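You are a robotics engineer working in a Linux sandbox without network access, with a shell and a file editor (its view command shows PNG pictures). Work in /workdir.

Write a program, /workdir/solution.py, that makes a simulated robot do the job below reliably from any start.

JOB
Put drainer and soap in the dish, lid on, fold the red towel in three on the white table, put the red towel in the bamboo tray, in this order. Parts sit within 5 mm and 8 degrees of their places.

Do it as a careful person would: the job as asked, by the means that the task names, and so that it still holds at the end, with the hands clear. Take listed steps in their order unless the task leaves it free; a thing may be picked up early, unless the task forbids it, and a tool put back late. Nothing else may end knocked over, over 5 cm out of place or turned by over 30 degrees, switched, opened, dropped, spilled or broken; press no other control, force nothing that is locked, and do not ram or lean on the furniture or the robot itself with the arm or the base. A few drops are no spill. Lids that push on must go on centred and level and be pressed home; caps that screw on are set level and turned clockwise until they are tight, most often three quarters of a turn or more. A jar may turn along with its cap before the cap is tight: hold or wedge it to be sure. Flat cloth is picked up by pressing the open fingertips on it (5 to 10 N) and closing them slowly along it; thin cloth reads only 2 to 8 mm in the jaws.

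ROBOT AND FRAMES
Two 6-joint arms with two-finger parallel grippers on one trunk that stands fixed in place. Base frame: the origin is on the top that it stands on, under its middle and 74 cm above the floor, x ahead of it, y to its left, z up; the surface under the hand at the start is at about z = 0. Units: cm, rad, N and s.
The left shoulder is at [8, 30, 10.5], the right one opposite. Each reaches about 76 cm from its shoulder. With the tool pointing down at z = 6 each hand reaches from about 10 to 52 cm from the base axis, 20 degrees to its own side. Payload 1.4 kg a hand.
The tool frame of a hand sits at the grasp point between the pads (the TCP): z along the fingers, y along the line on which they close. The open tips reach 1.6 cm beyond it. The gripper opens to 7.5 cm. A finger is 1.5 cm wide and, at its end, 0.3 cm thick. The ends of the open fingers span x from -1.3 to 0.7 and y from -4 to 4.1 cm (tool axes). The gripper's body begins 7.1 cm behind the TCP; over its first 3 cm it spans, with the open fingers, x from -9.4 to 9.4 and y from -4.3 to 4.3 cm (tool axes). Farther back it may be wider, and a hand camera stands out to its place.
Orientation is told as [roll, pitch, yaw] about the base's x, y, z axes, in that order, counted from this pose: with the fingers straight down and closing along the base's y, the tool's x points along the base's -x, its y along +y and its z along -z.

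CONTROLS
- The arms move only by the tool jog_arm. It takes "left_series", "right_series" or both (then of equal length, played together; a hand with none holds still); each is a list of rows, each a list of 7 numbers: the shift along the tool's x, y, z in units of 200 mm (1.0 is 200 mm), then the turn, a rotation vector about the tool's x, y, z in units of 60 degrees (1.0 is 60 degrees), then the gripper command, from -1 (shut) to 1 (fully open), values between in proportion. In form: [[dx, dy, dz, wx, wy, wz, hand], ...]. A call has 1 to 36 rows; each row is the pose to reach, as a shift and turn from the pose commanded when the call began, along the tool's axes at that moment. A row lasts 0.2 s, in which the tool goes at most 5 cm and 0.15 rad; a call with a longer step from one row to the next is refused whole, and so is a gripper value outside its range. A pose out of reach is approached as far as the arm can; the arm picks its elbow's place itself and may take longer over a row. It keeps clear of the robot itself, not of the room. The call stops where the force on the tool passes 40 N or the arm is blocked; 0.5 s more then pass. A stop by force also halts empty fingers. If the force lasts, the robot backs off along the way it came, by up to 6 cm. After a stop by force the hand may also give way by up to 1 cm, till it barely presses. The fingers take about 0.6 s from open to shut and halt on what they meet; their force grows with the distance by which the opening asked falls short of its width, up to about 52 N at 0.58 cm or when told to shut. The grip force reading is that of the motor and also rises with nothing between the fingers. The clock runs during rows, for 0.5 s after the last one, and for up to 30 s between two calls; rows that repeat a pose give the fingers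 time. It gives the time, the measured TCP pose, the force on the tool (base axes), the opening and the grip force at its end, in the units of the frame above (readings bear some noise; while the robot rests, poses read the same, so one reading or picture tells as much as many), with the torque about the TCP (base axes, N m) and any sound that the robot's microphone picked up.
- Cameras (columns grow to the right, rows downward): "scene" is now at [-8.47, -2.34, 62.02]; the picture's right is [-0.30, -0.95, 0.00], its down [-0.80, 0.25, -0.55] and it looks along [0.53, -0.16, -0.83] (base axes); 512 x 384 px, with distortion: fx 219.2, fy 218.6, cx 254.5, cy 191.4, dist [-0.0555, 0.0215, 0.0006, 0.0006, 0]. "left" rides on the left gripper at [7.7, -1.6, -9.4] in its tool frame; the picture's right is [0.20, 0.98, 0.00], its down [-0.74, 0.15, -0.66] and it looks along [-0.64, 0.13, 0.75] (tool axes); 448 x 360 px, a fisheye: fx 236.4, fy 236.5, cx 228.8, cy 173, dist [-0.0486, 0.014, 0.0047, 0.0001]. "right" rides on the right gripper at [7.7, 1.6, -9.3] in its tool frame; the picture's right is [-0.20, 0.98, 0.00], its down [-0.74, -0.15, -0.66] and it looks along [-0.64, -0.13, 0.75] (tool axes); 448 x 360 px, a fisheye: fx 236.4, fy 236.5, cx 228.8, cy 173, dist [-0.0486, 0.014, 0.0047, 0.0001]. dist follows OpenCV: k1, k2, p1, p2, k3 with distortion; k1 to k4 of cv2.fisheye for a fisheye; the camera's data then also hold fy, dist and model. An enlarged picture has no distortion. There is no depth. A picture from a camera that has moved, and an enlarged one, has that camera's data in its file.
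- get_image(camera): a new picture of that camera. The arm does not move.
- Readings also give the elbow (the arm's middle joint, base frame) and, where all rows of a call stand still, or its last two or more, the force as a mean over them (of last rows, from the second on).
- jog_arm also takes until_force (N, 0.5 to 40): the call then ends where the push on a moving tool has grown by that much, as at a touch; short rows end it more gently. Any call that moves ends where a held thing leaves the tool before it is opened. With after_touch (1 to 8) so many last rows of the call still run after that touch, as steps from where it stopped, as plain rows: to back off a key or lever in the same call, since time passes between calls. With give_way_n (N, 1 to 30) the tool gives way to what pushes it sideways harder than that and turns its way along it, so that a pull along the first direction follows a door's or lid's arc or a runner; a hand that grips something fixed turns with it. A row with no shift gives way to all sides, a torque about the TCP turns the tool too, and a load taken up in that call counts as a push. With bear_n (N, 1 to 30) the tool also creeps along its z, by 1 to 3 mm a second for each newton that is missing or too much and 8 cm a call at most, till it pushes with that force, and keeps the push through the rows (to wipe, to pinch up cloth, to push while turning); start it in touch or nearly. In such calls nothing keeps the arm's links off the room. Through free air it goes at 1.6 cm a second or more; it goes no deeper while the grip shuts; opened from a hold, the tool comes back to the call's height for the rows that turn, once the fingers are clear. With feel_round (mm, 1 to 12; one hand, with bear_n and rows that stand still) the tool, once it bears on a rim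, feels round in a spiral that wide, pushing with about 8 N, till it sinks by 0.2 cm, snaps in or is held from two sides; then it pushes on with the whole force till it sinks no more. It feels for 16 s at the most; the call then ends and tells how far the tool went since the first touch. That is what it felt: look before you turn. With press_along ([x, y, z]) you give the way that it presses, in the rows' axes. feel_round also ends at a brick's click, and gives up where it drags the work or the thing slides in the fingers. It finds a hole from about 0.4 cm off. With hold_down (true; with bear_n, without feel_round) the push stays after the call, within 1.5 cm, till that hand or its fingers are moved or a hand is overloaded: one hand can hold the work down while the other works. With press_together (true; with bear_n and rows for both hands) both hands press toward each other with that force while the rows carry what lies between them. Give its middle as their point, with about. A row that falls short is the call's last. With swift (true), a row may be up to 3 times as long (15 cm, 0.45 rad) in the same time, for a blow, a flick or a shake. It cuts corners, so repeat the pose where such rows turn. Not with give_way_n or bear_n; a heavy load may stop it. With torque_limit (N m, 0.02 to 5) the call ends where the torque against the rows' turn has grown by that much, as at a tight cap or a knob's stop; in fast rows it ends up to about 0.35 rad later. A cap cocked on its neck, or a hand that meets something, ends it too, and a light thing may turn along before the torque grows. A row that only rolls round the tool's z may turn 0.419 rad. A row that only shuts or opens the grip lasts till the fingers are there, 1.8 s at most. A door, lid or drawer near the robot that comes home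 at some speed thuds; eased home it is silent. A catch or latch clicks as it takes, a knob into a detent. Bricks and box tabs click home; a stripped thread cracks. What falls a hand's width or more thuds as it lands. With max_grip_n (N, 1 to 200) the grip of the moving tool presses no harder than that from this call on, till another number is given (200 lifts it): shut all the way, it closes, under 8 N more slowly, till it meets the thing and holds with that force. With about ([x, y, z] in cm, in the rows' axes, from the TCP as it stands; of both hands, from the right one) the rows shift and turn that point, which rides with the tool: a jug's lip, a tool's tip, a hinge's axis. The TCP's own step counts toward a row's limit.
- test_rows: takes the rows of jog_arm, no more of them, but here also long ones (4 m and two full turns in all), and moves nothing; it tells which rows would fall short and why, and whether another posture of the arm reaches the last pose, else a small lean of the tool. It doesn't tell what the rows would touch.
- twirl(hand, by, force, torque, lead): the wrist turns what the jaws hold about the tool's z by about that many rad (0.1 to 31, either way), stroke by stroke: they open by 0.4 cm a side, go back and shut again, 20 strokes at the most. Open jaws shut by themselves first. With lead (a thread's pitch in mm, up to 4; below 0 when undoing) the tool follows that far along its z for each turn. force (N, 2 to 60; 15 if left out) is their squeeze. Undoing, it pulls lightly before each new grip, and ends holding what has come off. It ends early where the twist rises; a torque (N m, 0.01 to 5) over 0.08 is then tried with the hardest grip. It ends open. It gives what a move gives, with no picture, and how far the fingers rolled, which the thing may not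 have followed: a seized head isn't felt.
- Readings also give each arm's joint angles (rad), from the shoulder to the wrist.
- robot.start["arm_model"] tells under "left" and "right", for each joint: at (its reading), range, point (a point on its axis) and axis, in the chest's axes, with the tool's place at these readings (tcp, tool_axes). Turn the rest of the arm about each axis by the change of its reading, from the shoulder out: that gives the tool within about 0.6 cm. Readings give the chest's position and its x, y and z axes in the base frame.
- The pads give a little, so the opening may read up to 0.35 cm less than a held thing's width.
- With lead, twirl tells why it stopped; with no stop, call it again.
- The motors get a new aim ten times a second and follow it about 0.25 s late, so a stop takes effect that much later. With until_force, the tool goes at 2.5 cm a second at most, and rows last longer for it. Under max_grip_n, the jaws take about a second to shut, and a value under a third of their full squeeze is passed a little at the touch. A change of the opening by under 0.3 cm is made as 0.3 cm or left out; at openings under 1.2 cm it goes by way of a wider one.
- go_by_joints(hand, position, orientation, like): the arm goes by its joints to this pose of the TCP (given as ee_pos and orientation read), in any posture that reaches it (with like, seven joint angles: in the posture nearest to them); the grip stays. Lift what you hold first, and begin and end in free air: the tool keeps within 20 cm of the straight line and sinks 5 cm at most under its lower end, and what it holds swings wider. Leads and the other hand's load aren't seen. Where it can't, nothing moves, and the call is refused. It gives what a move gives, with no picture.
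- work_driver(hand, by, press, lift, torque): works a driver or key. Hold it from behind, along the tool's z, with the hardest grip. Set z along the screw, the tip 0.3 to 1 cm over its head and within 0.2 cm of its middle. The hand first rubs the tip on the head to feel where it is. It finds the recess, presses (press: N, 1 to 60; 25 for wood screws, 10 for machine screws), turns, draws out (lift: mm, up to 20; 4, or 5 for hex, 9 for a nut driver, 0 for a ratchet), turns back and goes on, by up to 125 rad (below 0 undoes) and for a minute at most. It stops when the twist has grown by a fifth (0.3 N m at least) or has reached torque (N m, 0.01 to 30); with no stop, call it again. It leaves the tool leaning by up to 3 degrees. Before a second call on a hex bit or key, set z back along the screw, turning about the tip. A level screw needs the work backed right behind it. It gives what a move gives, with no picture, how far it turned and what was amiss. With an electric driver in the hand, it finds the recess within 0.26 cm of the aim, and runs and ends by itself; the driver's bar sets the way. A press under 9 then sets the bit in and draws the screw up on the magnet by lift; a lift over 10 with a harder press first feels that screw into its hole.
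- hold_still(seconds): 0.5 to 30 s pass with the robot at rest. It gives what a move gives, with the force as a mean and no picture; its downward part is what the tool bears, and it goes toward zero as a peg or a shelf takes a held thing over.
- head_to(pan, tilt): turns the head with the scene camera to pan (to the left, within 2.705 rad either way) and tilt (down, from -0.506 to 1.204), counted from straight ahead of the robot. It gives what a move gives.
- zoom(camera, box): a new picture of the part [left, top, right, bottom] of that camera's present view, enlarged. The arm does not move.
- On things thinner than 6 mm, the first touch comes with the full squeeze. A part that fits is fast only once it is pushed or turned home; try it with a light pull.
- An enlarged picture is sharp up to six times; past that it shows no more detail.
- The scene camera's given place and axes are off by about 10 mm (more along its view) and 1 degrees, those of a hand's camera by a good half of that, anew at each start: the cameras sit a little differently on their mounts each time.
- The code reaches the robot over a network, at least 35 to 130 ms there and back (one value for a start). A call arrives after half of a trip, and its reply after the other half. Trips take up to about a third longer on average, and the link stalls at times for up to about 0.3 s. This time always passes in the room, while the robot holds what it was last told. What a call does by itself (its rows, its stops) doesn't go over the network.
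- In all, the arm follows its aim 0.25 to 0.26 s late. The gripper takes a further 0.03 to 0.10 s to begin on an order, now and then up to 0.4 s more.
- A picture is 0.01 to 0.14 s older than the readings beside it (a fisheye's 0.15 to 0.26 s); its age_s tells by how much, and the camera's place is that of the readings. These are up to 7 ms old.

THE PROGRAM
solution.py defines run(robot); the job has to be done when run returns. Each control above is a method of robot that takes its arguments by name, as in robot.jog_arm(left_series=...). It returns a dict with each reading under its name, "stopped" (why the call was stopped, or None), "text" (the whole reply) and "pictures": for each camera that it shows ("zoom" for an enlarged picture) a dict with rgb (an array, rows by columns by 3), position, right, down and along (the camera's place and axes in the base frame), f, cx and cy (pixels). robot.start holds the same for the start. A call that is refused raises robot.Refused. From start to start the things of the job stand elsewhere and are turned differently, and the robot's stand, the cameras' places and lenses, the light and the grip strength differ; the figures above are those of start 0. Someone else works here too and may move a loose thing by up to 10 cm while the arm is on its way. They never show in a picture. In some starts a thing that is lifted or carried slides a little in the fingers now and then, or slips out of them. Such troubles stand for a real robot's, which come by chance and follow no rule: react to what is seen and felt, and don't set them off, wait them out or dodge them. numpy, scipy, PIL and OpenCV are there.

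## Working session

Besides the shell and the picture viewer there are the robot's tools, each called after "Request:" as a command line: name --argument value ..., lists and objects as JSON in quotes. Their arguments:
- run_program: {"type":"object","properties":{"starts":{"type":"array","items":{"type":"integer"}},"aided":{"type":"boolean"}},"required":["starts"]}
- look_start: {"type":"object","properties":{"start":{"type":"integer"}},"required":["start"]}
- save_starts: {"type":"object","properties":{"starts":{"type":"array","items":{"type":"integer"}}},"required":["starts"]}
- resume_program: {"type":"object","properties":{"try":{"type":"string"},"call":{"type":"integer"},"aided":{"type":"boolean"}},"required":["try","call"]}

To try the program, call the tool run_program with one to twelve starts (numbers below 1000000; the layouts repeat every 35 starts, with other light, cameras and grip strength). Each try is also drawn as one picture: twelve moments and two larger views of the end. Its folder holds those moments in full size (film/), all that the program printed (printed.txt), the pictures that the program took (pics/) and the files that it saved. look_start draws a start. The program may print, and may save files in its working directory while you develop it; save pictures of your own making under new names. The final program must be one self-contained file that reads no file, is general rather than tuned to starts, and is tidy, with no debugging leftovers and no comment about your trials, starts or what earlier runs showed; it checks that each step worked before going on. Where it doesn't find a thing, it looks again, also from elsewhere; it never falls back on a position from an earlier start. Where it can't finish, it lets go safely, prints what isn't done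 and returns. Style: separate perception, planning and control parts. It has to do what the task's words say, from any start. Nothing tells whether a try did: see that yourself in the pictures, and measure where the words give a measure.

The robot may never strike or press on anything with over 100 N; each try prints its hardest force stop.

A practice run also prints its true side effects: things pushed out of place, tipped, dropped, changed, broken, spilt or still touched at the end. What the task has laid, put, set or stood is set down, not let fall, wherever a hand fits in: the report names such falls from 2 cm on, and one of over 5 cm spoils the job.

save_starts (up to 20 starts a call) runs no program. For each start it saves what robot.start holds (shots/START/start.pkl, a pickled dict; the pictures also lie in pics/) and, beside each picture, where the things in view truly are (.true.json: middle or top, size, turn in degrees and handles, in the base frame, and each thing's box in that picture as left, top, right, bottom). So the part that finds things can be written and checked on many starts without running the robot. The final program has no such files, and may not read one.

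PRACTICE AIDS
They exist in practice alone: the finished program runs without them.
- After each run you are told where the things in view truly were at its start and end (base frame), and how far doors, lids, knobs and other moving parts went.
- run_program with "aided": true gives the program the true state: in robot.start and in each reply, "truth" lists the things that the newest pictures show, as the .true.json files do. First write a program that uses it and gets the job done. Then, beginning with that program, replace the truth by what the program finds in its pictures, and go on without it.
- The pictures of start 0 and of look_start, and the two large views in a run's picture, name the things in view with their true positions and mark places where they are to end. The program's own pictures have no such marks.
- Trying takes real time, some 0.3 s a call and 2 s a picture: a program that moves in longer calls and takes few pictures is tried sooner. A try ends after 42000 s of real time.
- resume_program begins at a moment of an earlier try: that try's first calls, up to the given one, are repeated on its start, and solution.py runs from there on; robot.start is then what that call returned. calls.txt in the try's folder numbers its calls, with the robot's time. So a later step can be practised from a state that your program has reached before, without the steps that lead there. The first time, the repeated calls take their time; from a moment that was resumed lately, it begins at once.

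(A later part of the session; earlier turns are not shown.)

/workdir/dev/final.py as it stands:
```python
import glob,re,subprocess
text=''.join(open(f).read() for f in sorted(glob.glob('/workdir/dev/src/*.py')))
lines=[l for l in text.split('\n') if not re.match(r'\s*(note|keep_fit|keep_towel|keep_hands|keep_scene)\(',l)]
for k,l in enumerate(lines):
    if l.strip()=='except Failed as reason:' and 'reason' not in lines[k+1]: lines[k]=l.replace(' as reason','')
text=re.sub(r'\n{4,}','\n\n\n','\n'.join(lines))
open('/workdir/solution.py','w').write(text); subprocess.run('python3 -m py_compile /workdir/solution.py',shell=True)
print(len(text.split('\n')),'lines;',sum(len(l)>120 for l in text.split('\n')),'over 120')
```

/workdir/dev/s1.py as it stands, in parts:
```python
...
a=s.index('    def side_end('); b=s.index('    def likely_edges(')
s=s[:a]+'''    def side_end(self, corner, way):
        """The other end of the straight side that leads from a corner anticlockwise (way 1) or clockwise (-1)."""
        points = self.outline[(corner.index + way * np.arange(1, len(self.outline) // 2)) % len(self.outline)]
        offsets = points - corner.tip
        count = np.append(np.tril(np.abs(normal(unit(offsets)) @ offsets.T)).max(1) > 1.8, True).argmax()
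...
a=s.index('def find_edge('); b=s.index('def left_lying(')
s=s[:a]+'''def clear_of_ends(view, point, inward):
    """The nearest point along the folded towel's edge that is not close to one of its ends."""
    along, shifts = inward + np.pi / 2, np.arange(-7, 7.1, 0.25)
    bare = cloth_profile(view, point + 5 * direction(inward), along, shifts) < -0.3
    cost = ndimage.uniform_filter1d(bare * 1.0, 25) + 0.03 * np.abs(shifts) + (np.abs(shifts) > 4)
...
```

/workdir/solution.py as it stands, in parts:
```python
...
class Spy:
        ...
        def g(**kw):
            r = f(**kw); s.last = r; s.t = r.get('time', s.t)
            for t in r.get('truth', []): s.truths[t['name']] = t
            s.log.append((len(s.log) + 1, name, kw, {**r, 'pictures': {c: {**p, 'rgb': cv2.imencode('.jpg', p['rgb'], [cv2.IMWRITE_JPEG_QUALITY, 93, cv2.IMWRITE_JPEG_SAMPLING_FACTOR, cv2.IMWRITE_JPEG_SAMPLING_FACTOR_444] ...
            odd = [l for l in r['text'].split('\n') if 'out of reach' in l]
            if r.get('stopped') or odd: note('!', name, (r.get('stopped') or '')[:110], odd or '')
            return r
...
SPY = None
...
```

```bash
cd /workdir/dev && python3 final.py && (python3 -m pyflakes ../solution.py 2>&1 | head -30); sed -n 1,480p ../solution.py
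```

```text
2822 lines; 0 over 120
python3.13: No module named pyflakes
"""Assemble the soap dish, fold the towel in three and lay it in the tray.

Lengths are in cm and angles in rad, in the robot's base frame. A pose is a pair (position, rotation matrix).
The file has five parts: geometry, control, perception, planning and the job itself.
"""
import itertools
import re
from contextlib import suppress
from dataclasses import dataclass, field, replace
from functools import partial

import cv2
import numpy as np
from scipy import ndimage
from scipy.optimize import least_squares
from scipy.spatial.transform import Rotation

HANDS = ("left", "right")
SIDE = {"left": 1.0, "right": -1.0}
UP = np.array([0.0, 0.0, 1.0])


class Failed(Exception):
    """A step did not work out."""


# ======================================================================================================================
# Geometry and the model of the arms
# ======================================================================================================================

DOWN = np.diag([-1.0, 1.0, -1.0])
OPEN = 7.5
TIP = np.array([0.1, 0.0, 1.6])
SHOULDER_HEIGHT, SHOULDER_OUT = 10.48, 2.0
UPPER_ARM, FOREARM, WRIST, ELBOW_BEND = 26.4, 25.23, 7.4, 0.2403
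WRIST_TO_TCP = np.array([4.41, 0.0, 16.63])
LIMITS = np.array([[-2.58, 3.02], [-1.536, 2.059], [0.5, 3.054], [-1.536, 1.536], [0.035, 3.107], [-2.059, 2.059]])
DEAD_BAND = np.array([0.006, 0.013, 0.010, 0.011, 0.002, 0.006])
STIFFNESS = np.array([8000.0, 8000.0, 8000.0, 1000.0, 1000.0, 1000.0])
PARKED = np.array([0.0, -0.62, 1.42, 1.0, np.pi / 2, 0.0])
OUT_OF_THE_WAY = np.array([0.0, -0.62, 0.0, 0.0, np.pi / 2, 0.0])
LOOKOUT = np.array([0.0, 0.1, 1.25, 1.5, np.pi / 2, 0.0])
POLE_RADIUS, FOOT_RADIUS, FOOT_HEIGHT = 2.2, 5.0, 6.5

# Spheres that cover an arm: link (0 base, 1 upper arm, 2 forearm, 3 wrist, 4 tool), place in its frame, radius.
ARM_SPHERES = np.array([
    [0, 0, 0, 2, 6], [0, 0, 0, 6, 5.9], [0, 1.9, 0, 9.1, 5.9], [0, 0, 7, 0, 3], [0, 1.3, -7.7, 1.1, 4.7],
    [1, 0, 0, 5.5, 4.8], [1, 0, 0, 14, 3.6], [1, 0, 0, 21, 4.4], [1, 0, 0, 26.4, 5],
    [2, -3, -1.5, 6, 4.3], [2, -2.1, 0.5, 12, 3], [2, -2, 0.5, 17, 2.8], [2, -1.8, 0.5, 22, 2.6],
    [3, -0.6, -1, -0.4, 3.5], [3, -0.6, -1, 5.6, 3], [3, -7.4, 0, 7.2, 3.1],
    [4, -4.4, 0, -14.3, 3.2], [4, -4.4, 0, -10, 3.2], [4, -8.4, 4, -8.5, 2], [4, -8.4, -4, -8.5, 2],
    [4, -0.8, 3.3, -8.3, 1.9], [4, -0.8, -3.3, -8.3, 1.9], [4, 3.5, -0.8, -10.5, 1.3], [4, 7.9, -1.7, -10.5, 2.2]])
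LINK = ARM_SPHERES[:, 0].astype(int)
RADII = ARM_SPHERES[:, 4]
OWN_BODY = np.flatnonzero((LINK == 0) | ((LINK == 1) & (ARM_SPHERES[:, 3] < 18)))
OWN_HAND = np.flatnonzero(LINK >= 3)


def turn_about(axis, angle):
    """Rotation matrices about a base axis (0, 1, 2) for an angle or an array of them."""
    angle = np.asarray(angle, float)
    first, second = (axis + 1) % 3, (axis + 2) % 3
    out = np.zeros(angle.shape + (3, 3))
    out[..., axis, axis] = 1.0
    out[..., first, first] = out[..., second, second] = np.cos(angle)
    out[..., second, first] = np.sin(angle)
    out[..., first, second] = -np.sin(angle)
    return out


def rotation_vector(rot):
    return Rotation.from_matrix(rot).as_rotvec()


def rotation_matrix(vector):
    return Rotation.from_rotvec(vector).as_matrix()


def unit(vector):
    return np.asarray(vector, float) / np.linalg.norm(vector, axis=-1, keepdims=True)


def heading(vector):
    return np.arctan2(vector[..., 1], vector[..., 0])


def direction(angle):
    return np.stack([np.cos(angle), np.sin(angle)], -1)


def normal(vector):
    """A plane vector turned left by a right angle."""
    return np.stack([-vector[..., 1], vector[..., 0]], -1)


def wrap(angle, period=2 * np.pi):
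    return (angle + period / 2) % period - period / 2


def at_height(xy, z):
    xy = np.asarray(xy, float)[..., :2]
    return np.concatenate([xy, np.broadcast_to(z, xy.shape[:-1])[..., None]], -1)


def tool_axes(yaw, tilt=0.0, toward=None):
    """The fingers down and turned by yaw, then swung up by tilt so that they point to the heading `toward`."""
    toward = yaw if toward is None else toward
    return turn_about(2, toward) @ turn_about(1, -np.asarray(tilt)) @ turn_about(2, np.asarray(yaw) - toward) @ DOWN


def standing(xy, yaw, height=0.0):
    return at_height(xy, height), turn_about(2, yaw)


def yaw_of(pose):
    return heading(pose[1][..., 0])


def placed(points, pose):
    return pose[0] + points @ pose[1].T


def compose(outer, inner):
    return placed(inner[0], outer), outer[1] @ inner[1]


def inverted(pose):
    return -pose[0] @ pose[1], pose[1].T


def raised(pose, by):
    return pose[0] + by * UP, pose[1]


def distance(first, second):
    """How far apart two places are, seen from above."""
    return np.linalg.norm(np.asarray(first, float)[..., :2] - np.asarray(second, float)[..., :2], axis=-1)


def square_grid(centre, half, step):
    line = np.arange(-half, half + step / 2, step)
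    return np.asarray(centre, float)[:2] + np.stack(np.meshgrid(line, line), -1)


def every(*choices):
    """All combinations of one value from each of these, a row for each."""
    return np.array(list(itertools.product(*choices)))


def first_found(results):
    """The first result that is not None, or None."""
    return next((result for result in results if result is not None), None)


def hinge(value):
    return np.maximum(value, 0)


def at_site(sites, ahead, across):
    """A point given in the axes of a site, which is a place on the table with a heading: (x, y, yaw)."""
    along = direction(sites[..., 2])
    return sites[..., :2] + np.asarray(ahead)[..., None] * along + np.asarray(across)[..., None] * normal(along)


def site_between(left, right):
    return np.append((left[:2] + right[:2]) / 2, heading(normal(right - left)))


def blend(first, second, share):
    """The pose that lies this share of the way from the first to the second."""
    turn = rotation_vector(first[1].T @ second[1])
    return first[0] + (second[0] - first[0]) * share, first[1] @ rotation_matrix(turn * share)


def tip_of(pose):
    """The point between the fingertips."""
    return pose[0] + pose[1] @ TIP


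def tcp_for(tip, rot):
    return np.asarray(tip, float) - rot @ TIP


def arm_base(hand):
    return np.array([6.0, 30.0 * SIDE[hand], 0.0])


def bearing(hand, point):
    return heading(np.asarray(point, float)[..., :2] - arm_base(hand)[:2])


def link_frames(hand, joints):
    """Origins and axes of the five links, the tool last, for one set of joint angles or an array of them."""
    q = np.moveaxis(np.asarray(joints, float), -1, 0)
    base = turn_about(2, -SIDE[hand] * q[0])
    upper = base @ turn_about(1, q[1])
    fore = base @ turn_about(1, q[1] + q[2] - ELBOW_BEND)
    wrist = base @ turn_about(1, q[1] + q[2] + q[3])
    tool = wrist @ turn_about(0, -SIDE[hand] * (q[4] - np.pi / 2)) @ turn_about(2, -SIDE[hand] * q[5])
    shoulder = arm_base(hand) + SHOULDER_HEIGHT * UP + SHOULDER_OUT * base[..., 0]
    elbow = shoulder + UPPER_ARM * upper[..., 2]
    knuckle = elbow + FOREARM * fore[..., 2]
    tcp = knuckle + WRIST * wrist[..., 2] + tool @ WRIST_TO_TCP
    origins = np.stack([np.broadcast_to(arm_base(hand), tcp.shape), shoulder, elbow, knuckle, tcp], -2)
    return origins, np.stack([base, upper, fore, wrist, tool], -3)


def forward(hand, joints):
    origins, axes = link_frames(hand, joints)
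    return origins[..., 4, :], axes[..., 4, :, :]


def inverse(hand, position, rot):
    """Joint angles (elbow up) for one pose or an array of them; NaN where the arm is too short."""
    wrist = position - rot @ WRIST_TO_TCP - arm_base(hand) - SHOULDER_HEIGHT * UP
    azimuth = heading(wrist)
    local = turn_about(2, -azimuth) @ rot
    pitch = np.arctan2(local[..., 0, 2], local[..., 2, 2]) % (2 * np.pi)
    sideways = -np.arcsin(np.clip(local[..., 1, 2], -1, 1))
    roll = np.arctan2(local[..., 1, 0], local[..., 1, 1])
    out = np.hypot(wrist[..., 0], wrist[..., 1]) - SHOULDER_OUT - WRIST * np.sin(pitch)
    up = wrist[..., 2] - WRIST * np.cos(pitch)
    cosine = (out ** 2 + up ** 2 - UPPER_ARM ** 2 - FOREARM ** 2) / (2 * UPPER_ARM * FOREARM)
    cosine = np.where(np.abs(cosine) <= 1, cosine, np.nan)
    elbow = np.arccos(cosine)
    shoulder = np.arctan2(out, up) - np.arctan2(FOREARM * np.sin(elbow), UPPER_ARM + FOREARM * cosine)
    return np.stack([-SIDE[hand] * azimuth, shoulder, elbow + ELBOW_BEND, pitch - shoulder - elbow - ELBOW_BEND,
                     np.pi / 2 - SIDE[hand] * sideways, -SIDE[hand] * roll], -1)


def joint_room(joints):
    """How far the joints are from their nearest end; negative where the pose is out of reach."""
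    return np.nan_to_num(np.minimum(joints - LIMITS[:, 0], LIMITS[:, 1] - joints).min(-1), nan=-1.0)


def pose_room(hand, position, rot):
    return joint_room(inverse(hand, position, rot))


def falls_short(hand, pose, farther, higher):
    """Whether the pose would be out of reach if it were so much farther out and higher."""
    return pose_room(hand, pose[0] + at_height(farther * direction(bearing(hand, pose[0])), higher), pose[1]) < 0.02


def leaning(hand, pose, by):
    """The pose with the fingers swung outward, away from the arm's base."""
    return pose[0], rotation_matrix(-by * at_height(normal(direction(bearing(hand, pose[0]))), 0.0)) @ pose[1]


def reaching(hand, pose, most_lean):
    """Joint angles for a pose, with the tool leaning outward as little as it has to; None if that is too much."""
    options = (inverse(hand, *leaning(hand, pose, lean)) for lean in np.arange(0, most_lean + 1e-6, 0.02))
    return next((joints for joints in options if joint_room(joints) > 0.02), None)


def within_limits(joints, room):
    return np.clip(joints, LIMITS[:, 0] + room, LIMITS[:, 1] - room)


def within_reach(hand, pose):
    """The pose with the tool leaning outward as far as it has to or, if that is no help, with a joint at its end."""
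    joints = reaching(hand, pose, 0.6)
    joints = within_limits(inverse(hand, *pose[:2]), 0.02) if joints is None else joints
    return pose if np.isnan(joints).any() else forward(hand, joints)


def pressing(hand, pose, force):
    """The command with which the soft joints press the fingertips, at rest at this pose, down with this force."""
    joints = inverse(hand, *pose[:2])
    levers = (tip_of(forward(hand, joints + 1e-4 * np.eye(6))) - tip_of(forward(hand, joints)))[:, 2] / 1e-4
    return (*forward(hand, within_limits(joints - force * levers / STIFFNESS, 0.01)), *pose[2:])


def arm_spheres(hand, joints, opening=0.0):
    """Centres and radii of spheres that cover the arm; the last eight are the fingers, the very last two their tips."""
    origins, axes = link_frames(hand, np.nan_to_num(joints))
    half = opening / 2
    fingers = np.array([[x, side * (half + y), z, radius] for x, y, z, radius in
                        ((-2.6, 1.0, -5.5, 1.7), (-1.5, 0.7, -3.0, 1.3), (-0.7, 0.4, -0.8, 1.0), (-0.3, 0.1, 0.9, 0.7))
                        for side in (-1, 1)])
    places = np.vstack([ARM_SPHERES[:, 1:4] * [1, SIDE[hand], 1], fingers[:, :3]])
    links = np.append(LINK, [4] * len(fingers))
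    centres = origins[..., links, :] + np.einsum("...kab,kb->...ka", axes[..., links, :, :], places)
    return centres, np.append(RADII, fingers[:, 3])


def sphere_gap(first, second):
    apart = np.linalg.norm(first[0][..., :, None, :] - second[0][..., None, :, :], axis=-1)
    return (apart - first[1][:, None] - second[1]).min((-1, -2))


def body_gap(points):
    """How far points near the table are from the arms' base plates and the camera pole."""
    plates = np.abs(np.abs(points[..., :2]) - (6, 30)) - (4.5, 10.5)
    return np.minimum(np.linalg.norm(np.maximum(plates, 0), axis=-1), distance(points, (0, 0)) - 5.5)


def own_gap(spheres):
    """The least gap between an arm's hand and its own base, and between the arm and the camera pole."""
    centres, radii = spheres
    hand = np.append(OWN_HAND, np.arange(len(RADII), len(radii)))
    to_base = sphere_gap((centres[..., hand, :], radii[hand]), (centres[..., OWN_BODY, :], radii[OWN_BODY]))
    pole = np.where(centres[..., 2] - radii < FOOT_HEIGHT, FOOT_RADIUS, POLE_RADIUS)
    return np.minimum(to_base, (np.hypot(centres[..., 0], centres[..., 1]) - radii - pole).min(-1))


# ======================================================================================================================
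# Control
# ======================================================================================================================

class Arms:
    """Moves the arms along paths of poses and keeps track of the pose and opening that each one was last told."""

    ROWS, ROW_SHIFT, ROW_TURN = 36, 4.9, 0.147
    SWING = np.array([0.7, 1, 1, 1, 1, 0.7])

    def __init__(self, robot):
        self.robot = robot
        self.reading = robot.start
        self.aim = {hand: self.pose(hand) for hand in HANDS}
        self.opening = {hand: OPEN if self.width(hand) > 1 else 0.0 for hand in HANDS}
        self.unsure = set()  # the hands whose command is known only from their readings

    def pose(self, hand):
        turned = Rotation.from_euler("xyz", self.reading[f"{hand}_orientation"]).as_matrix()
        return np.array(self.reading[f"{hand}_ee_pos"], float), turned @ DOWN

    def joints(self, hand):
        return np.delete(self.reading[f"{hand}_joint angles"], 2)

    def width(self, hand):
        return self.reading[f"{hand}_width"]

    def squeezes(self, hand):
        """Whether the fingers press on something thicker than cloth."""
        return self.width(hand) > 1.0 and self.reading[f"{hand}_gripper_force"] > 1.5

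    def call(self, control, **arguments):
        try:
            reply = getattr(self.robot, control)(**arguments)
        except self.robot.Refused as reason:
            raise Failed(f"the robot refused {control}: {reason}") from reason
        if "left_ee_pos" in reply:
            self.reading = reply
        return reply

    def steps(self, paths, shift, turn):
        """Cuts paths of equal length into rows that both hands can play together."""
        rows = {hand: [] for hand in paths}
        last = {hand: (*self.aim[hand], self.opening[hand]) for hand in paths}
        for points in zip(*paths.values()):
            goals = {hand: (np.asarray(p[0], float), p[1], p[2] if len(p) > 2 else last[hand][2])
                     for hand, p in zip(paths, points)}
            count = max(max(np.linalg.norm(goal[0] - last[hand][0]) / shift,
                            np.linalg.norm(rotation_vector(last[hand][1].T @ goal[1])) / turn, 1)
                        for hand, goal in goals.items())
            count = int(np.ceil(count))
            for hand, goal in goals.items():
                rows[hand] += [(*blend(last[hand], goal, (k + 1) / count), goal[2]) for k in range(count)]
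            last = goals
        return rows

    def eased(self, hand, rows):
        """The rows with a start and a stop that take one swing of the hanging towel, and so don't set it swinging."""
        rows = [(*self.aim[hand], rows[0][2])] + rows
        progress = np.cumsum(np.convolve(np.ones(len(rows) - 1), self.SWING / self.SWING.sum()))
        index = np.minimum(progress.astype(int), len(rows) - 2)
        return [(*blend(rows[k], rows[k + 1], share), rows[k + 1][2]) for k, share in zip(index, progress - index)]

    def follow(self, paths, shift=ROW_SHIFT, turn=ROW_TURN, ease=False, **options):
        """Plays paths of (position, rotation[, opening]); tells whether the hands got to their ends."""
        rows = self.steps(paths, shift, turn)
        if ease:
            rows = {hand: self.eased(hand, series) for hand, series in rows.items()}
        for _ in range(8):
            done = self.jog({hand: series[:self.ROWS] for hand, series in rows.items()}, **options)
            rows = self.steps({hand: series[done:] for hand, series in rows.items()}, self.ROW_SHIFT, self.ROW_TURN)
            if not done or not any(rows.values()):
                return done > 0
        return False

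    def jog(self, rows, **options):
        """Plays one call, which ends where a row falls short. Gives the number of rows played; 0 after a mishap."""
        before = {hand: self.joints(hand) for hand in rows}
        series = {f"{hand}_series": [self.encode(hand, *row) for row in rows[hand]] for hand in rows}
        reply = self.call("jog_arm", **series, **options)
        short = re.search(r"out of reach.*?row (\d+)", reply["text"])
        done = int(short[1]) if short else max(map(len, rows.values()))
        for hand, path in rows.items():
            self.aim[hand], self.opening[hand] = path[done - 1][:2], path[0 if reply["stopped"] else done - 1][2]
            if reply["stopped"] or f"{hand} hand out of reach" in reply["text"]:
                self.resync(hand, [before[hand], self.joints(hand)])
        miss = max(np.linalg.norm(self.aim[hand][0] - path[done - 1][0]) for hand, path in rows.items())
        return 0 if reply["stopped"] or miss > 2.5 else done

    def encode(self, hand, position, rot, opening):
        start, axes = self.aim[hand]
        row = [*(axes.T @ (position - start) / 20), *(rotation_vector(axes.T @ rot) / (np.pi / 3)),
               np.clip(2 * opening / OPEN - 1, -1, 1)]
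        return [float(value) for value in row]

    def resync(self, hand, way):
        """Works out the command from the readings: having come this way, each joint trails it by its friction."""
        lead = np.zeros(6)
        for step in np.diff(way, axis=0):
            lead = np.clip(lead + step, -DEAD_BAND, DEAD_BAND)
        self.aim[hand] = forward(hand, self.joints(hand) + lead)
        self.unsure.add(hand)

    def check_aim(self, hand):
        """A hand that rests in free air is where it was told to be."""
        if np.linalg.norm(self.aim[hand][0] - self.pose(hand)[0]) > 2.5:
            self.resync(hand, [self.joints(hand)])

    def go(self, goals, **options):
        return self.follow({hand: [goal] for hand, goal in goals.items()}, **options)

    def set_jaws(self, hands, opening, **options):
        return self.go({hand: (*self.aim[hand], opening) for hand in hands}, **options)

    def overshoot(self, hand, pose):
        """The command that brings the readings to this pose in spite of the joints' friction."""
        joints = reaching(hand, pose, 0.16)
        if joints is None:
            raise Failed(f"the {hand} hand cannot reach its aim")
        return (*forward(hand, joints + DEAD_BAND * np.clip((joints - self.joints(hand)) / 0.004, -1, 1)), *pose[2:])

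    def leading(self, hand, path):
        """The commands that keep the readings on a path of poses in spite of the joints' friction."""
        commands, last = [], self.joints(hand)
        lead = np.nan_to_num(inverse(hand, *self.aim[hand]) - last)
        for joints in (inverse(hand, *pose) for pose in path):
            lead, last = np.clip(lead + DEAD_BAND * (joints - last) / 0.004, -DEAD_BAND, DEAD_BAND), joints
            commands.append(forward(hand, joints + lead))
        return commands

    def track(self, paths, **options):
        """Like `follow`, with the readings, rather than the command, on the paths."""
        return self.follow({hand: self.leading(hand, path) for hand, path in paths.items()}, **options)

    def settle(self, goals, shift=2.0, **options):
        """A short, straight move that ends with the readings, rather than the command, at the goals."""
        return self.go({hand: self.overshoot(hand, goal) for hand, goal in goals.items()}, shift=shift, **options)

    def approach(self, hand, goal, trim, shift=1.0):
        """One of a series of short moves in free air. `trim` makes up for earlier misses; gives the next trim."""
        self.settle({hand: (goal[0] + trim, *goal[1:])}, shift)
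        return np.clip(trim + 0.45 * (goal[0] - self.pose(hand)[0]), -0.5, 0.5)

    def insist(self, hand, goal):
        """Makes up for the joints' give under a steady load, by commanding them on by what they lag."""
        for _ in range(3):
            lag = np.clip(np.nan_to_num(inverse(hand, *goal) - self.joints(hand)), -0.09, 0.09)
            joints = within_limits(inverse(hand, *self.aim[hand]) + lag, 0.02)
            if np.all(np.abs(lag) < DEAD_BAND + 0.008) or joint_room(joints) < 0:
                return
            if not self.go({hand: forward(hand, joints)}, shift=1.0, turn=0.04):
                return

    def coax(self, hand, goal, way):
        """Eases fingers that stick on the table on to their goal, which lies this way."""
        for _ in range(4):
            if (tip_of(goal) - tip_of(self.pose(hand)))[:2] @ way < 0.7:
                return
            position, rot = self.aim[hand]
            self.go({hand: within_reach(hand, (position + at_height(0.4 * way, 0.15), rot))})


# ======================================================================================================================
# Perception: cameras and colours
# ======================================================================================================================

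@dataclass
class View:
    """A picture with its camera.

    The columns of `axes` are the picture's right, its down and the line of sight; `hidden` marks the robot itself.
    """
    rgb: np.ndarray
    position: np.ndarray
```

```bash
cd /workdir/dev && cat > unused.py <<'EOF'
import ast,collections,re
src=open('/workdir/solution.py').read(); tree=ast.parse(src)
loads=collections.Counter(); attrs=collections.Counter()
for n in ast.walk(tree):
    if isinstance(n,ast.Name) and isinstance(n.ctx,ast.Load): loads[n.id]+=1
    if isinstance(n,ast.Attribute) and isinstance(n.ctx,ast.Load): attrs[n.attr]+=1
import builtins
defined=set(dir(builtins))
for n in tree.body:
    names=[]
    if isinstance(n,(ast.FunctionDef,ast.ClassDef)): names=[n.name]
    elif isinstance(n,ast.Assign): names=[x.id for t in n.targets for x in ast.walk(t) if isinstance(x,ast.Name)]
    elif isinstance(n,(ast.Import,ast.ImportFrom)): names=[(a.asname or a.name) for a in n.names]
    defined|=set(names)
    for k in names:
        if not loads[k] and k!='run': print('unused top',k)
    if isinstance(n,ast.ClassDef):
        for m in n.body:
            ns=[]
            if isinstance(m,ast.FunctionDef): ns=[m.name]
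            elif isinstance(m,ast.Assign): ns=[x.id for t in m.targets for x in ast.walk(t) if isinstance(x,ast.Name)]
            elif isinstance(m,ast.AnnAssign): ns=[m.target.id]
            for k in ns:
                if not attrs[k] and not loads[k] and not k.startswith('__'): print('unused member',n.name,k)
stores={n.attr for n in ast.walk(tree) if isinstance(n,ast.Attribute) and isinstance(n.ctx,ast.Store)}
for k in stores:
    if not attrs[k]: print('attr only stored',k)
for f in ast.walk(tree):
    if isinstance(f,ast.FunctionDef):
        st={n.id for n in ast.walk(f) if isinstance(n,ast.Name) and isinstance(n.ctx,ast.Store)}
        args={a.arg for g in ast.walk(f) if isinstance(g,(ast.FunctionDef,ast.Lambda)) for a in g.args.args+g.args.kwonlyargs+([g.args.vararg] if g.args.vararg else [])+([g.args.kwarg] if g.args.kwarg else [])}
        st|={h.name for h in ast.walk(f) if isinstance(h,ast.ExceptHandler) and h.name}
        inner={g.name for g in ast.walk(f) if isinstance(g,ast.FunctionDef)}
        ld={n.id for n in ast.walk(f) if isinstance(n,ast.Name) and isinstance(n.ctx,ast.Load)}
        for k in (st|args)-ld-{'_','self','cls'}: print('unused local',f.name,f.lineno,k)
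for top in tree.body:
  for f in ([top] if isinstance(top,ast.FunctionDef) else [m for m in getattr(top,'body',[]) if isinstance(m,ast.FunctionDef)] if isinstance(top,ast.ClassDef) else []):
        st={n.id for n in ast.walk(f) if isinstance(n,ast.Name) and isinstance(n.ctx,ast.Store)}
        args={a.arg for g in ast.walk(f) if isinstance(g,(ast.FunctionDef,ast.Lambda)) for a in g.args.args+g.args.kwonlyargs+([g.args.vararg] if g.args.vararg else [])+([g.args.kwarg] if g.args.kwarg else [])}
        st|={h.name for h in ast.walk(f) if isinstance(h,ast.ExceptHandler) and h.name}
        inner={g.name for g in ast.walk(f) if isinstance(g,ast.FunctionDef)}
        ld={n.id for n in ast.walk(f) if isinstance(n,ast.Name) and isinstance(n.ctx,ast.Load)}
        for k in ld-st-args-inner-defined: print('UNDEFINED',f.name,f.lineno,k)
print([ (i+1,l.strip()[:100]) for i,l in enumerate(src.split('\n')) if re.search(r'\b(SPY|note\(|truth|open\(|pickle|debug)',l)])
print([ (i+1,l.strip()[:110]) for i,l in enumerate(src.split('\n')) if 'print(' in l])
EOF
python3 unused.py; sed -n 1340,1900p ../solution.py | head -0; sed -n '/^# Planning/,$p' ../solution.py | wc -l
```

```text
attr only stored middle
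UNDEFINED follow 370 ROW_SHIFT
UNDEFINED follow 370 ROW_TURN
[]
[(1501, 'def footprint(shape, pose, margin=0.3):'), (1532, 'feet = footprint(shape, (places, rots))'), (1606, 'return Obstacles(scene, without=(shape,)).gap(*footprint(shape, (at_height(position, -20.0) + shifts, rot), 0.'), (2821, 'print("Not done: " + "; ".join(undone) + "." if undone else "The job is done.")')]
1497
```

```bash
cd /workdir && awk 'NR>=2190' solution.py | head -330
```

```text
# ======================================================================================================================

class Workplace:
    """The robot at its table: moves the hands through free air and keeps the scene up to date."""

    HEAD_TILT = 1.0

    def __init__(self, robot):
        self.arms = Arms(robot)
        self.eyes = Eyes(self.arms)
        self.scene = None
        self.pan = None

    def begin(self):
        """Draws both arms back, sets the scene camera right and finds the table."""
        self.play({hand: np.linspace(self.arms.joints(hand), PARKED, 30) for hand in HANDS}, OPEN)
        self.turn_head(0.0)
        if not self.eyes.calibrate_scene():
            self.eyes.calibrate_scene()
        self.scene = Scene(find_table(self.eyes.look("scene")))

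    def turn_head(self, pan):
        if pan != self.pan:
            self.arms.call("head_to", pan=pan, tilt=self.HEAD_TILT)
            self.pan = pan

    def play(self, paths, opening):
        """Moves the arms together along paths of joint angles."""
        count = int(max(rows_needed(hand, path)[-1] for hand, path in paths.items())) + 1
        poses = {hand: [(*forward(hand, joints), opening) for joints in spread_over(hand, path, count)]
                 for hand, path in paths.items()}
        if not self.arms.follow(poses):
            raise Failed("an arm was stopped on its way")
        for hand in self.arms.unsure & set(paths):
            self.arms.resync(hand, paths[hand])

    def travel(self, hand, joints, opening, scene=None):
        """Takes an empty hand to these joint angles, round all that is known to be in the way."""
        if joints is None or joint_room(joints) < 0:
            raise Failed(f"the {hand} hand cannot reach its aim")
        self.arms.check_aim(hand)
        start, other = inverse(hand, *self.arms.aim[hand]), other_hand(hand)
        start = self.arms.joints(hand) if joint_room(start) < -0.05 else start
        if np.abs(joints - start).max() > 0.03:
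            path = joint_path(hand, start, joints, opening, Obstacles(scene or self.scene),
                              arm_spheres(other, self.arms.joints(other), OPEN))
            if path is None:
                raise Failed(f"the {hand} arm finds no free way")
            self.play({hand: path}, opening)

    def park(self, swing=0.0):
        """Draws the arms back, swung outward by this angle, the one that is farther from there first."""
        goal = PARKED - [swing, 0, 0, 0, 0, 0]
        for hand in sorted(HANDS, key=lambda hand: -np.abs(self.arms.joints(hand) - goal).sum()):
            self.travel(hand, goal, OPEN)

    def viewpoints(self):
        """Brings one camera after another into place: the head's past the arms, then those of the hands."""
        for swing, pan in ((0.0, 0.0), (0.9, 0.0), (-0.5, 0.0), (0.9, -0.6), (0.9, 0.6)):
            self.park(swing)
            self.turn_head(pan)
            yield "scene"
        for hand, swing in itertools.product(HANDS[::-1], (0.8, 0.0, -0.8)):
            self.park()
            self.travel(hand, LOOKOUT - [swing, 0, 0, 0, 0, 0], OPEN)
            yield hand

    def survey(self, needed, optional=()):
        """Finds the towel and these things, the needed ones from as many viewpoints as it takes.

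        A doubtful sighting of a needed thing counts only if it is the best from three viewpoints.
        """
        scene, doubtful = self.scene, {shape: NOT_SEEN for shape in THINGS if shape in (*needed, *optional)}
        for count, camera in enumerate(self.viewpoints(), 1):
            whole = self.eyes.look(camera)
            for shape in list(doubtful):
                doubtful[shape] = best_fit(doubtful[shape], find_thing(self.eyes, camera, whole, shape, scene))
                if doubtful[shape][1] > BEYOND_DOUBT[shape]:
                    scene.poses[shape], _ = doubtful.pop(shape)
                    doubtful.update({other: NOT_SEEN for other in doubtful if other.material == shape.material})
            if count == 1:
                overview, scene.cloth = whole, cloth_points(whole, scene.table)
            sighted = {shape: pose for shape, (pose, _) in doubtful.items() if pose}
            missing = [shape for shape in needed if shape in doubtful and (count < 3 or shape not in sighted)]
            scene.poses.update({} if missing else sighted)
            scene.clutter = find_clutter(overview, scene)
            if not missing:
                return
        raise Failed(f"the {missing[0].name} is nowhere to be seen")


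# ======================================================================================================================
# The job: the soap dish
# ======================================================================================================================

class Assembly:
    """Puts the drainer, the soap and the lid in their places."""

    ORDER = (DRAINER, SOAP, LID)
    GRIP_FORCE = 25

    def __init__(self, workplace):
        self.place, self.arms, self.eyes = workplace, workplace.arms, workplace.eyes
        self.held, self.misses = None, 0

    def run(self, seated=0):
        """Moves one part after another until both a hand's camera and the head's show them all in their places."""
        scene = self.place.scene
        for _ in range(24):
            shape = next((later for later in self.ORDER[:seated:-1] if scene.on_dish(later)), self.ORDER[seated])
            try:
                error = self.move(shape, shape is self.ORDER[seated] and not scene.on_dish(LID))
            except Failed:
                error = self.let_go()
            self.look()
            tolerance = HANDLING[shape].tolerance
            if error is not None and self.close_enough((error + scene.seat_error(shape)) / 2, tolerance):
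                seated += 1
            while not all(map(self.still_seated, self.ORDER[:seated])) and not scene.on_dish(LID):
                seated -= 1
            if seated == len(self.ORDER):
                return
        raise Failed(f"the {self.ORDER[seated].name} is not in its place")

    def look(self):
        """Finds the dish and those parts that no other one covers."""
        self.place.survey((LID,), (DISH,))
        if not self.place.scene.on_dish(LID):
            self.place.survey((SOAP, DISH), (DRAINER,))
            if not self.place.scene.on_dish(SOAP):
                self.place.survey((DRAINER,))

    @staticmethod
    def close_enough(error, limit):
        return np.linalg.norm(error[:2]) < limit and abs(error[2]) < limit / 4

    def still_seated(self, shape):
        return self.close_enough(self.place.scene.seat_error(shape), 0.9)

    def move(self, shape, into_dish):
        """Takes a part to the dish or to a spare place. If it now sits in the dish, tells how far off it is."""
        scene = self.place.scene
        free = shape is LID or (self.misses < 3 and (scene.in_dish(shape) or not scene.on_dish(shape)))
        transfer = free and plan_transfer(shape, scene, into_dish)
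        if not transfer:
            return self.make_room(shape)
        dish = self.preview(transfer) if shape is LID and transfer.into_dish else None
        self.take(shape, transfer)
        return self.seat(shape, dish) if transfer.into_dish else self.set_aside(shape, transfer.goal)

    def make_room(self, shape):
        """For a part that can't be moved as things stand: takes the lid away, or draws the part into the clear."""
        scene, self.misses = self.place.scene, 0
        if shape is LID:
            raise Failed("no hand can move the lid")
        lid_is_near = distance(scene.poses[LID][0], scene.poses[DISH][0]) < 12.5
        if lid_is_near and (scene.in_dish(shape) or room_round(shape, scene) > 2.5):
            self.move(LID, False)
        else:
            self.nudge(shape, *plan_nudge(shape, scene))

    def nudge(self, shape, hand, rot, shift):
        """Presses the shut fingers on the part and draws it along."""
        scene = self.place.scene
        touching = tcp_for(raised(scene.poses[shape], shape.height)[0], rot), rot
        self.place.travel(hand, inverse(hand, *raised(touching, HOVER)), OPEN)
        seen = fit_by_hand(self.eyes.look(hand), shape, scene.poses, 2.0, ASKEW, sure=0.3)
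        touching = tcp_for(placed(shape.height * UP, seen), rot), rot
        self.arms.set_jaws([hand], 0.0)
        self.arms.settle({hand: raised(touching, 0.8)}, shift=1.0)
        path = [within_reach(hand, (touching[0] + share * (shift - 0.5 * UP), rot)) for share in np.linspace(0, 1.3, 6)]
        self.arms.follow({hand: [pressing(hand, pose, 7.0) for pose in path[:1] + path]}, shift=0.8)
        self.arms.settle({hand: within_reach(hand, raised(self.arms.pose(hand), HOVER))}, shift=1.5)

    def preview(self, transfer):
        """The dish as the hand sees it from where it will hold the lid, which then hides most of it."""
        hand, scene = transfer.hand, transfer.scene
        high, low = (compose((at_height(transfer.goal[0], height), transfer.goal[1]), transfer.grip)
                     for height in (HANDLING[LID].over_dish, ABOVE_RIM))
        self.place.travel(hand, inverse(hand, *high), OPEN, scene)
        self.arms.settle({hand: low})
        return fit_by_hand(self.eyes.look(hand), DISH, scene.poses, 2.0)

    def take(self, shape, transfer):
        """Grips the part where the hand's camera shows it, and lifts it."""
        hand, poses, start = transfer.hand, dict(transfer.scene.poses), transfer.scene.poses[shape]
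        self.misses += 1
        if transfer.scene.in_dish(shape):
            transfer.grip = raised(transfer.grip, max(ABOVE_RIM - lowest_tip(compose(start, transfer.grip)), 0))
        self.place.travel(hand, reaching(hand, raised(compose(start, transfer.grip), HOVER), 0.3), OPEN, transfer.scene)
        self.straddle(transfer, poses)
        self.arms.set_jaws([hand], 0.0, max_grip_n=self.GRIP_FORCE)
        self.held = transfer
        if not self.holding():
            self.release()
            raise Failed(f"the fingers did not close on the {shape.name}")
        near_dish, self.misses = distance(start[0], poses[DISH][0]) < 12, 0
        height = HANDLING[shape].over_dish if near_dish else HANDLING[shape].carry_height
        self.arms.settle({hand: raised(self.arms.pose(hand), height - start[0][2])})
        transfer.grip = compose(inverted(self.in_hand(shape, self.eyes.look(hand), poses[DISH])), self.arms.pose(hand))

    def straddle(self, transfer, poses):
        """Centres the open fingers over the part by the hand's camera, and lowers them to either side of it."""
        shape, hand, trim = transfer.shape, transfer.hand, np.zeros(3)
        spread = ASKEW if transfer.scene.on_dish(shape) else IN_AIR
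        for count in range(6):
            poses[shape] = fit_by_hand(self.eyes.look(hand), shape, poses, 0.0 if count else 2.0, spread)
            goal = compose(poses[shape], transfer.grip)
            goal = within_reach(hand, goal) if spread is ASKEW else goal
            sideways = at_height(goal[0] - self.arms.pose(hand)[0], 0.0) @ goal[1][:, 1]
            if count and abs(sideways) < 0.22 * (transfer.opening - transfer.width):
                break
            trim = self.arms.approach(hand, (*raised(goal, 1.8), transfer.opening), trim, shift=2.0)
        for _ in range(3):
            trim = self.arms.approach(hand, goal, trim, shift=2.0)
            miss = np.linalg.norm(self.arms.pose(hand)[0] - goal[0])
            if miss < 0.45:
                break
        if miss > 0.9:
            self.arms.settle({hand: within_reach(hand, raised(self.arms.pose(hand), HOVER))})
            raise Failed(f"the fingers do not get round the {shape.name}")

    def holding(self):
        return self.arms.squeezes(self.held.hand) and abs(self.arms.width(self.held.hand) - self.held.width) < 0.7

    def held_pose(self):
        return compose(self.arms.pose(self.held.hand), inverted(self.held.grip))

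    def in_hand(self, shape, view, dish):
        """Where the picture shows the part that is in the fingers."""
        if not self.holding():
            raise Failed(f"the {shape.name} has slipped")
        return fit_by_hand(view, shape, {**self.held.scene.poses, shape: self.held_pose(), DISH: dish}, 0.0, IN_HAND)

    def carry(self, shape, *goals):
        """Takes the held part to the first of these poses that it can get to."""
        held = self.held
        path = first_found(carry_path(shape, held.hand, held.grip, self.held_pose(), goal, held.scene, most_lean=0.12)
                           for goal in goals)
        if path is None:
            raise Failed(f"there is no way to carry the {shape.name}")
        if not self.arms.track({held.hand: path}, shift=3.0):
            raise Failed(f"carrying the {shape.name} was cut short")

    def seat(self, shape, previewed):
        """Carries the part over the dish, lines it up by the hand's camera, sets it down and looks how it sits."""
        transfer, handling = self.held, HANDLING[shape]
        hand, dish = transfer.hand, previewed or transfer.scene.poses[DISH]
        spare = [(dish[0] + (handling.over_dish + by) * UP, transfer.goal[1]) for by in (1.0, 0.5, 0.0)]
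        self.carry(shape, *spare, (at_height(transfer.goal[0], handling.over_dish), transfer.goal[1]))
        stage, trim = 0, np.zeros(3)
        for count in range(16):
            view = self.eyes.look(hand)
            part = self.in_hand(shape, view, dish)
            dish = fit_by_hand(view, DISH, {DISH: previewed or dish, shape: part}, 0.0 if count or previewed else 1.6,
                               REVISITED if previewed else NEXT_SIGHT if count else FIRST_SIGHT)
            tool, off = self.arms.pose(hand), distance(compose(inverted(dish), part)[0], (0, 0))
            stage = stage + 1 if off < (0.5, 0.2, 0.2)[stage] + 0.015 * count else 0
            if stage == 3:
                break
            bottom = max(SEAT[shape] - 0.05, ABOVE_RIM - lowest_tip(compose(inverted(part), tool)))
            goal = lined_up(tool, part, dish, (handling.last_check + 1.0, handling.last_check, bottom)[stage])
            trim = self.arms.approach(hand, goal, trim * [1, 1, stage < 2], shift=0.8)
        else:
            raise Failed(f"the {shape.name} cannot be lined up")
        if shape is LID:
            self.rock(hand, goal)
        self.release()
        self.place.scene.poses[shape] = transfer.goal
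        return seating_error(self.eyes.look(hand), shape, dish)

    def rock(self, hand, pose):
        """Presses lightly and goes round in a small circle, so that the lid finds its way over the rim."""
        middle, rot = pressing(hand, forward(hand, reaching(hand, pose, 0.16)), 2.5)
        ring = 0.42 * at_height(direction(np.arange(0, 7.1, 0.785)), 0)
        self.arms.track({hand: [within_reach(hand, (middle + step, rot)) for step in (0, *ring, 0)]})

    def set_aside(self, shape, goal):
        self.carry(shape, (at_height(goal[0], HANDLING[shape].carry_height), goal[1]))
        self.arms.settle({self.held.hand: compose(raised(goal, -0.3), self.held.grip)}, shift=1.0)
        self.release()
        self.place.scene.poses[shape] = goal

    def release(self):
        """Opens the fingers and lifts them; where something keeps them from opening, tries again a little higher."""
        hand, self.held = self.held.hand, None
        opening = min(self.arms.width(hand) + 1.9, OPEN)
        for _ in range(4):
            self.arms.set_jaws([hand], opening)
            if self.arms.width(hand) > opening - 0.7:
                break
            self.arms.set_jaws([hand], 0.0)
            self.arms.settle({hand: raised(self.arms.pose(hand), 0.35)})
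        self.arms.settle({hand: raised(self.arms.pose(hand), HOVER)}, shift=1.5, max_grip_n=200)

    def let_go(self):
        """After a mishap: sets down what is still in the fingers, on a free place nearby."""
        if self.held and self.arms.squeezes(self.held.hand):
            shape, now = self.held.shape, self.held_pose()
            scene = replace(self.held.scene, poses={**self.held.scene.poses, shape: now})
            for xy in spare_places(shape, scene, now[0])[:20]:
                try:
                    return self.set_aside(shape, standing(xy, yaw_of(now)))
                except Failed:
                    continue
        if self.held:
            self.release()


# ======================================================================================================================
# The job: the towel
# ======================================================================================================================

class Sliding:
    """Slides the tray about by its rim, and back to where it stood."""

    def __init__(self, workplace):
        self.place, self.arms, self.eyes, self.scene = workplace, workplace.arms, workplace.eyes, workplace.scene
        self.home = None

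    def slide(self, hand, grip, poses):
        if self.home is None:
            self.home = berth_of(poses[0])
        self.place.travel(hand, reaching(hand, raised(compose(poses[0], grip), HOVER + 1), 0.3), OPEN)
        offset = find_rim(self.eyes.look(hand), poses[0], tip_of(grip))
        position, rot = compose(poses[0], grip)
        for height in (2.2, 0.0):
            self.arms.settle({hand: (position + offset + height * UP, rot, RIM_OPENING)}, shift=0.8)
        self.arms.set_jaws([hand], 0.0, max_grip_n=200)
        try:
```

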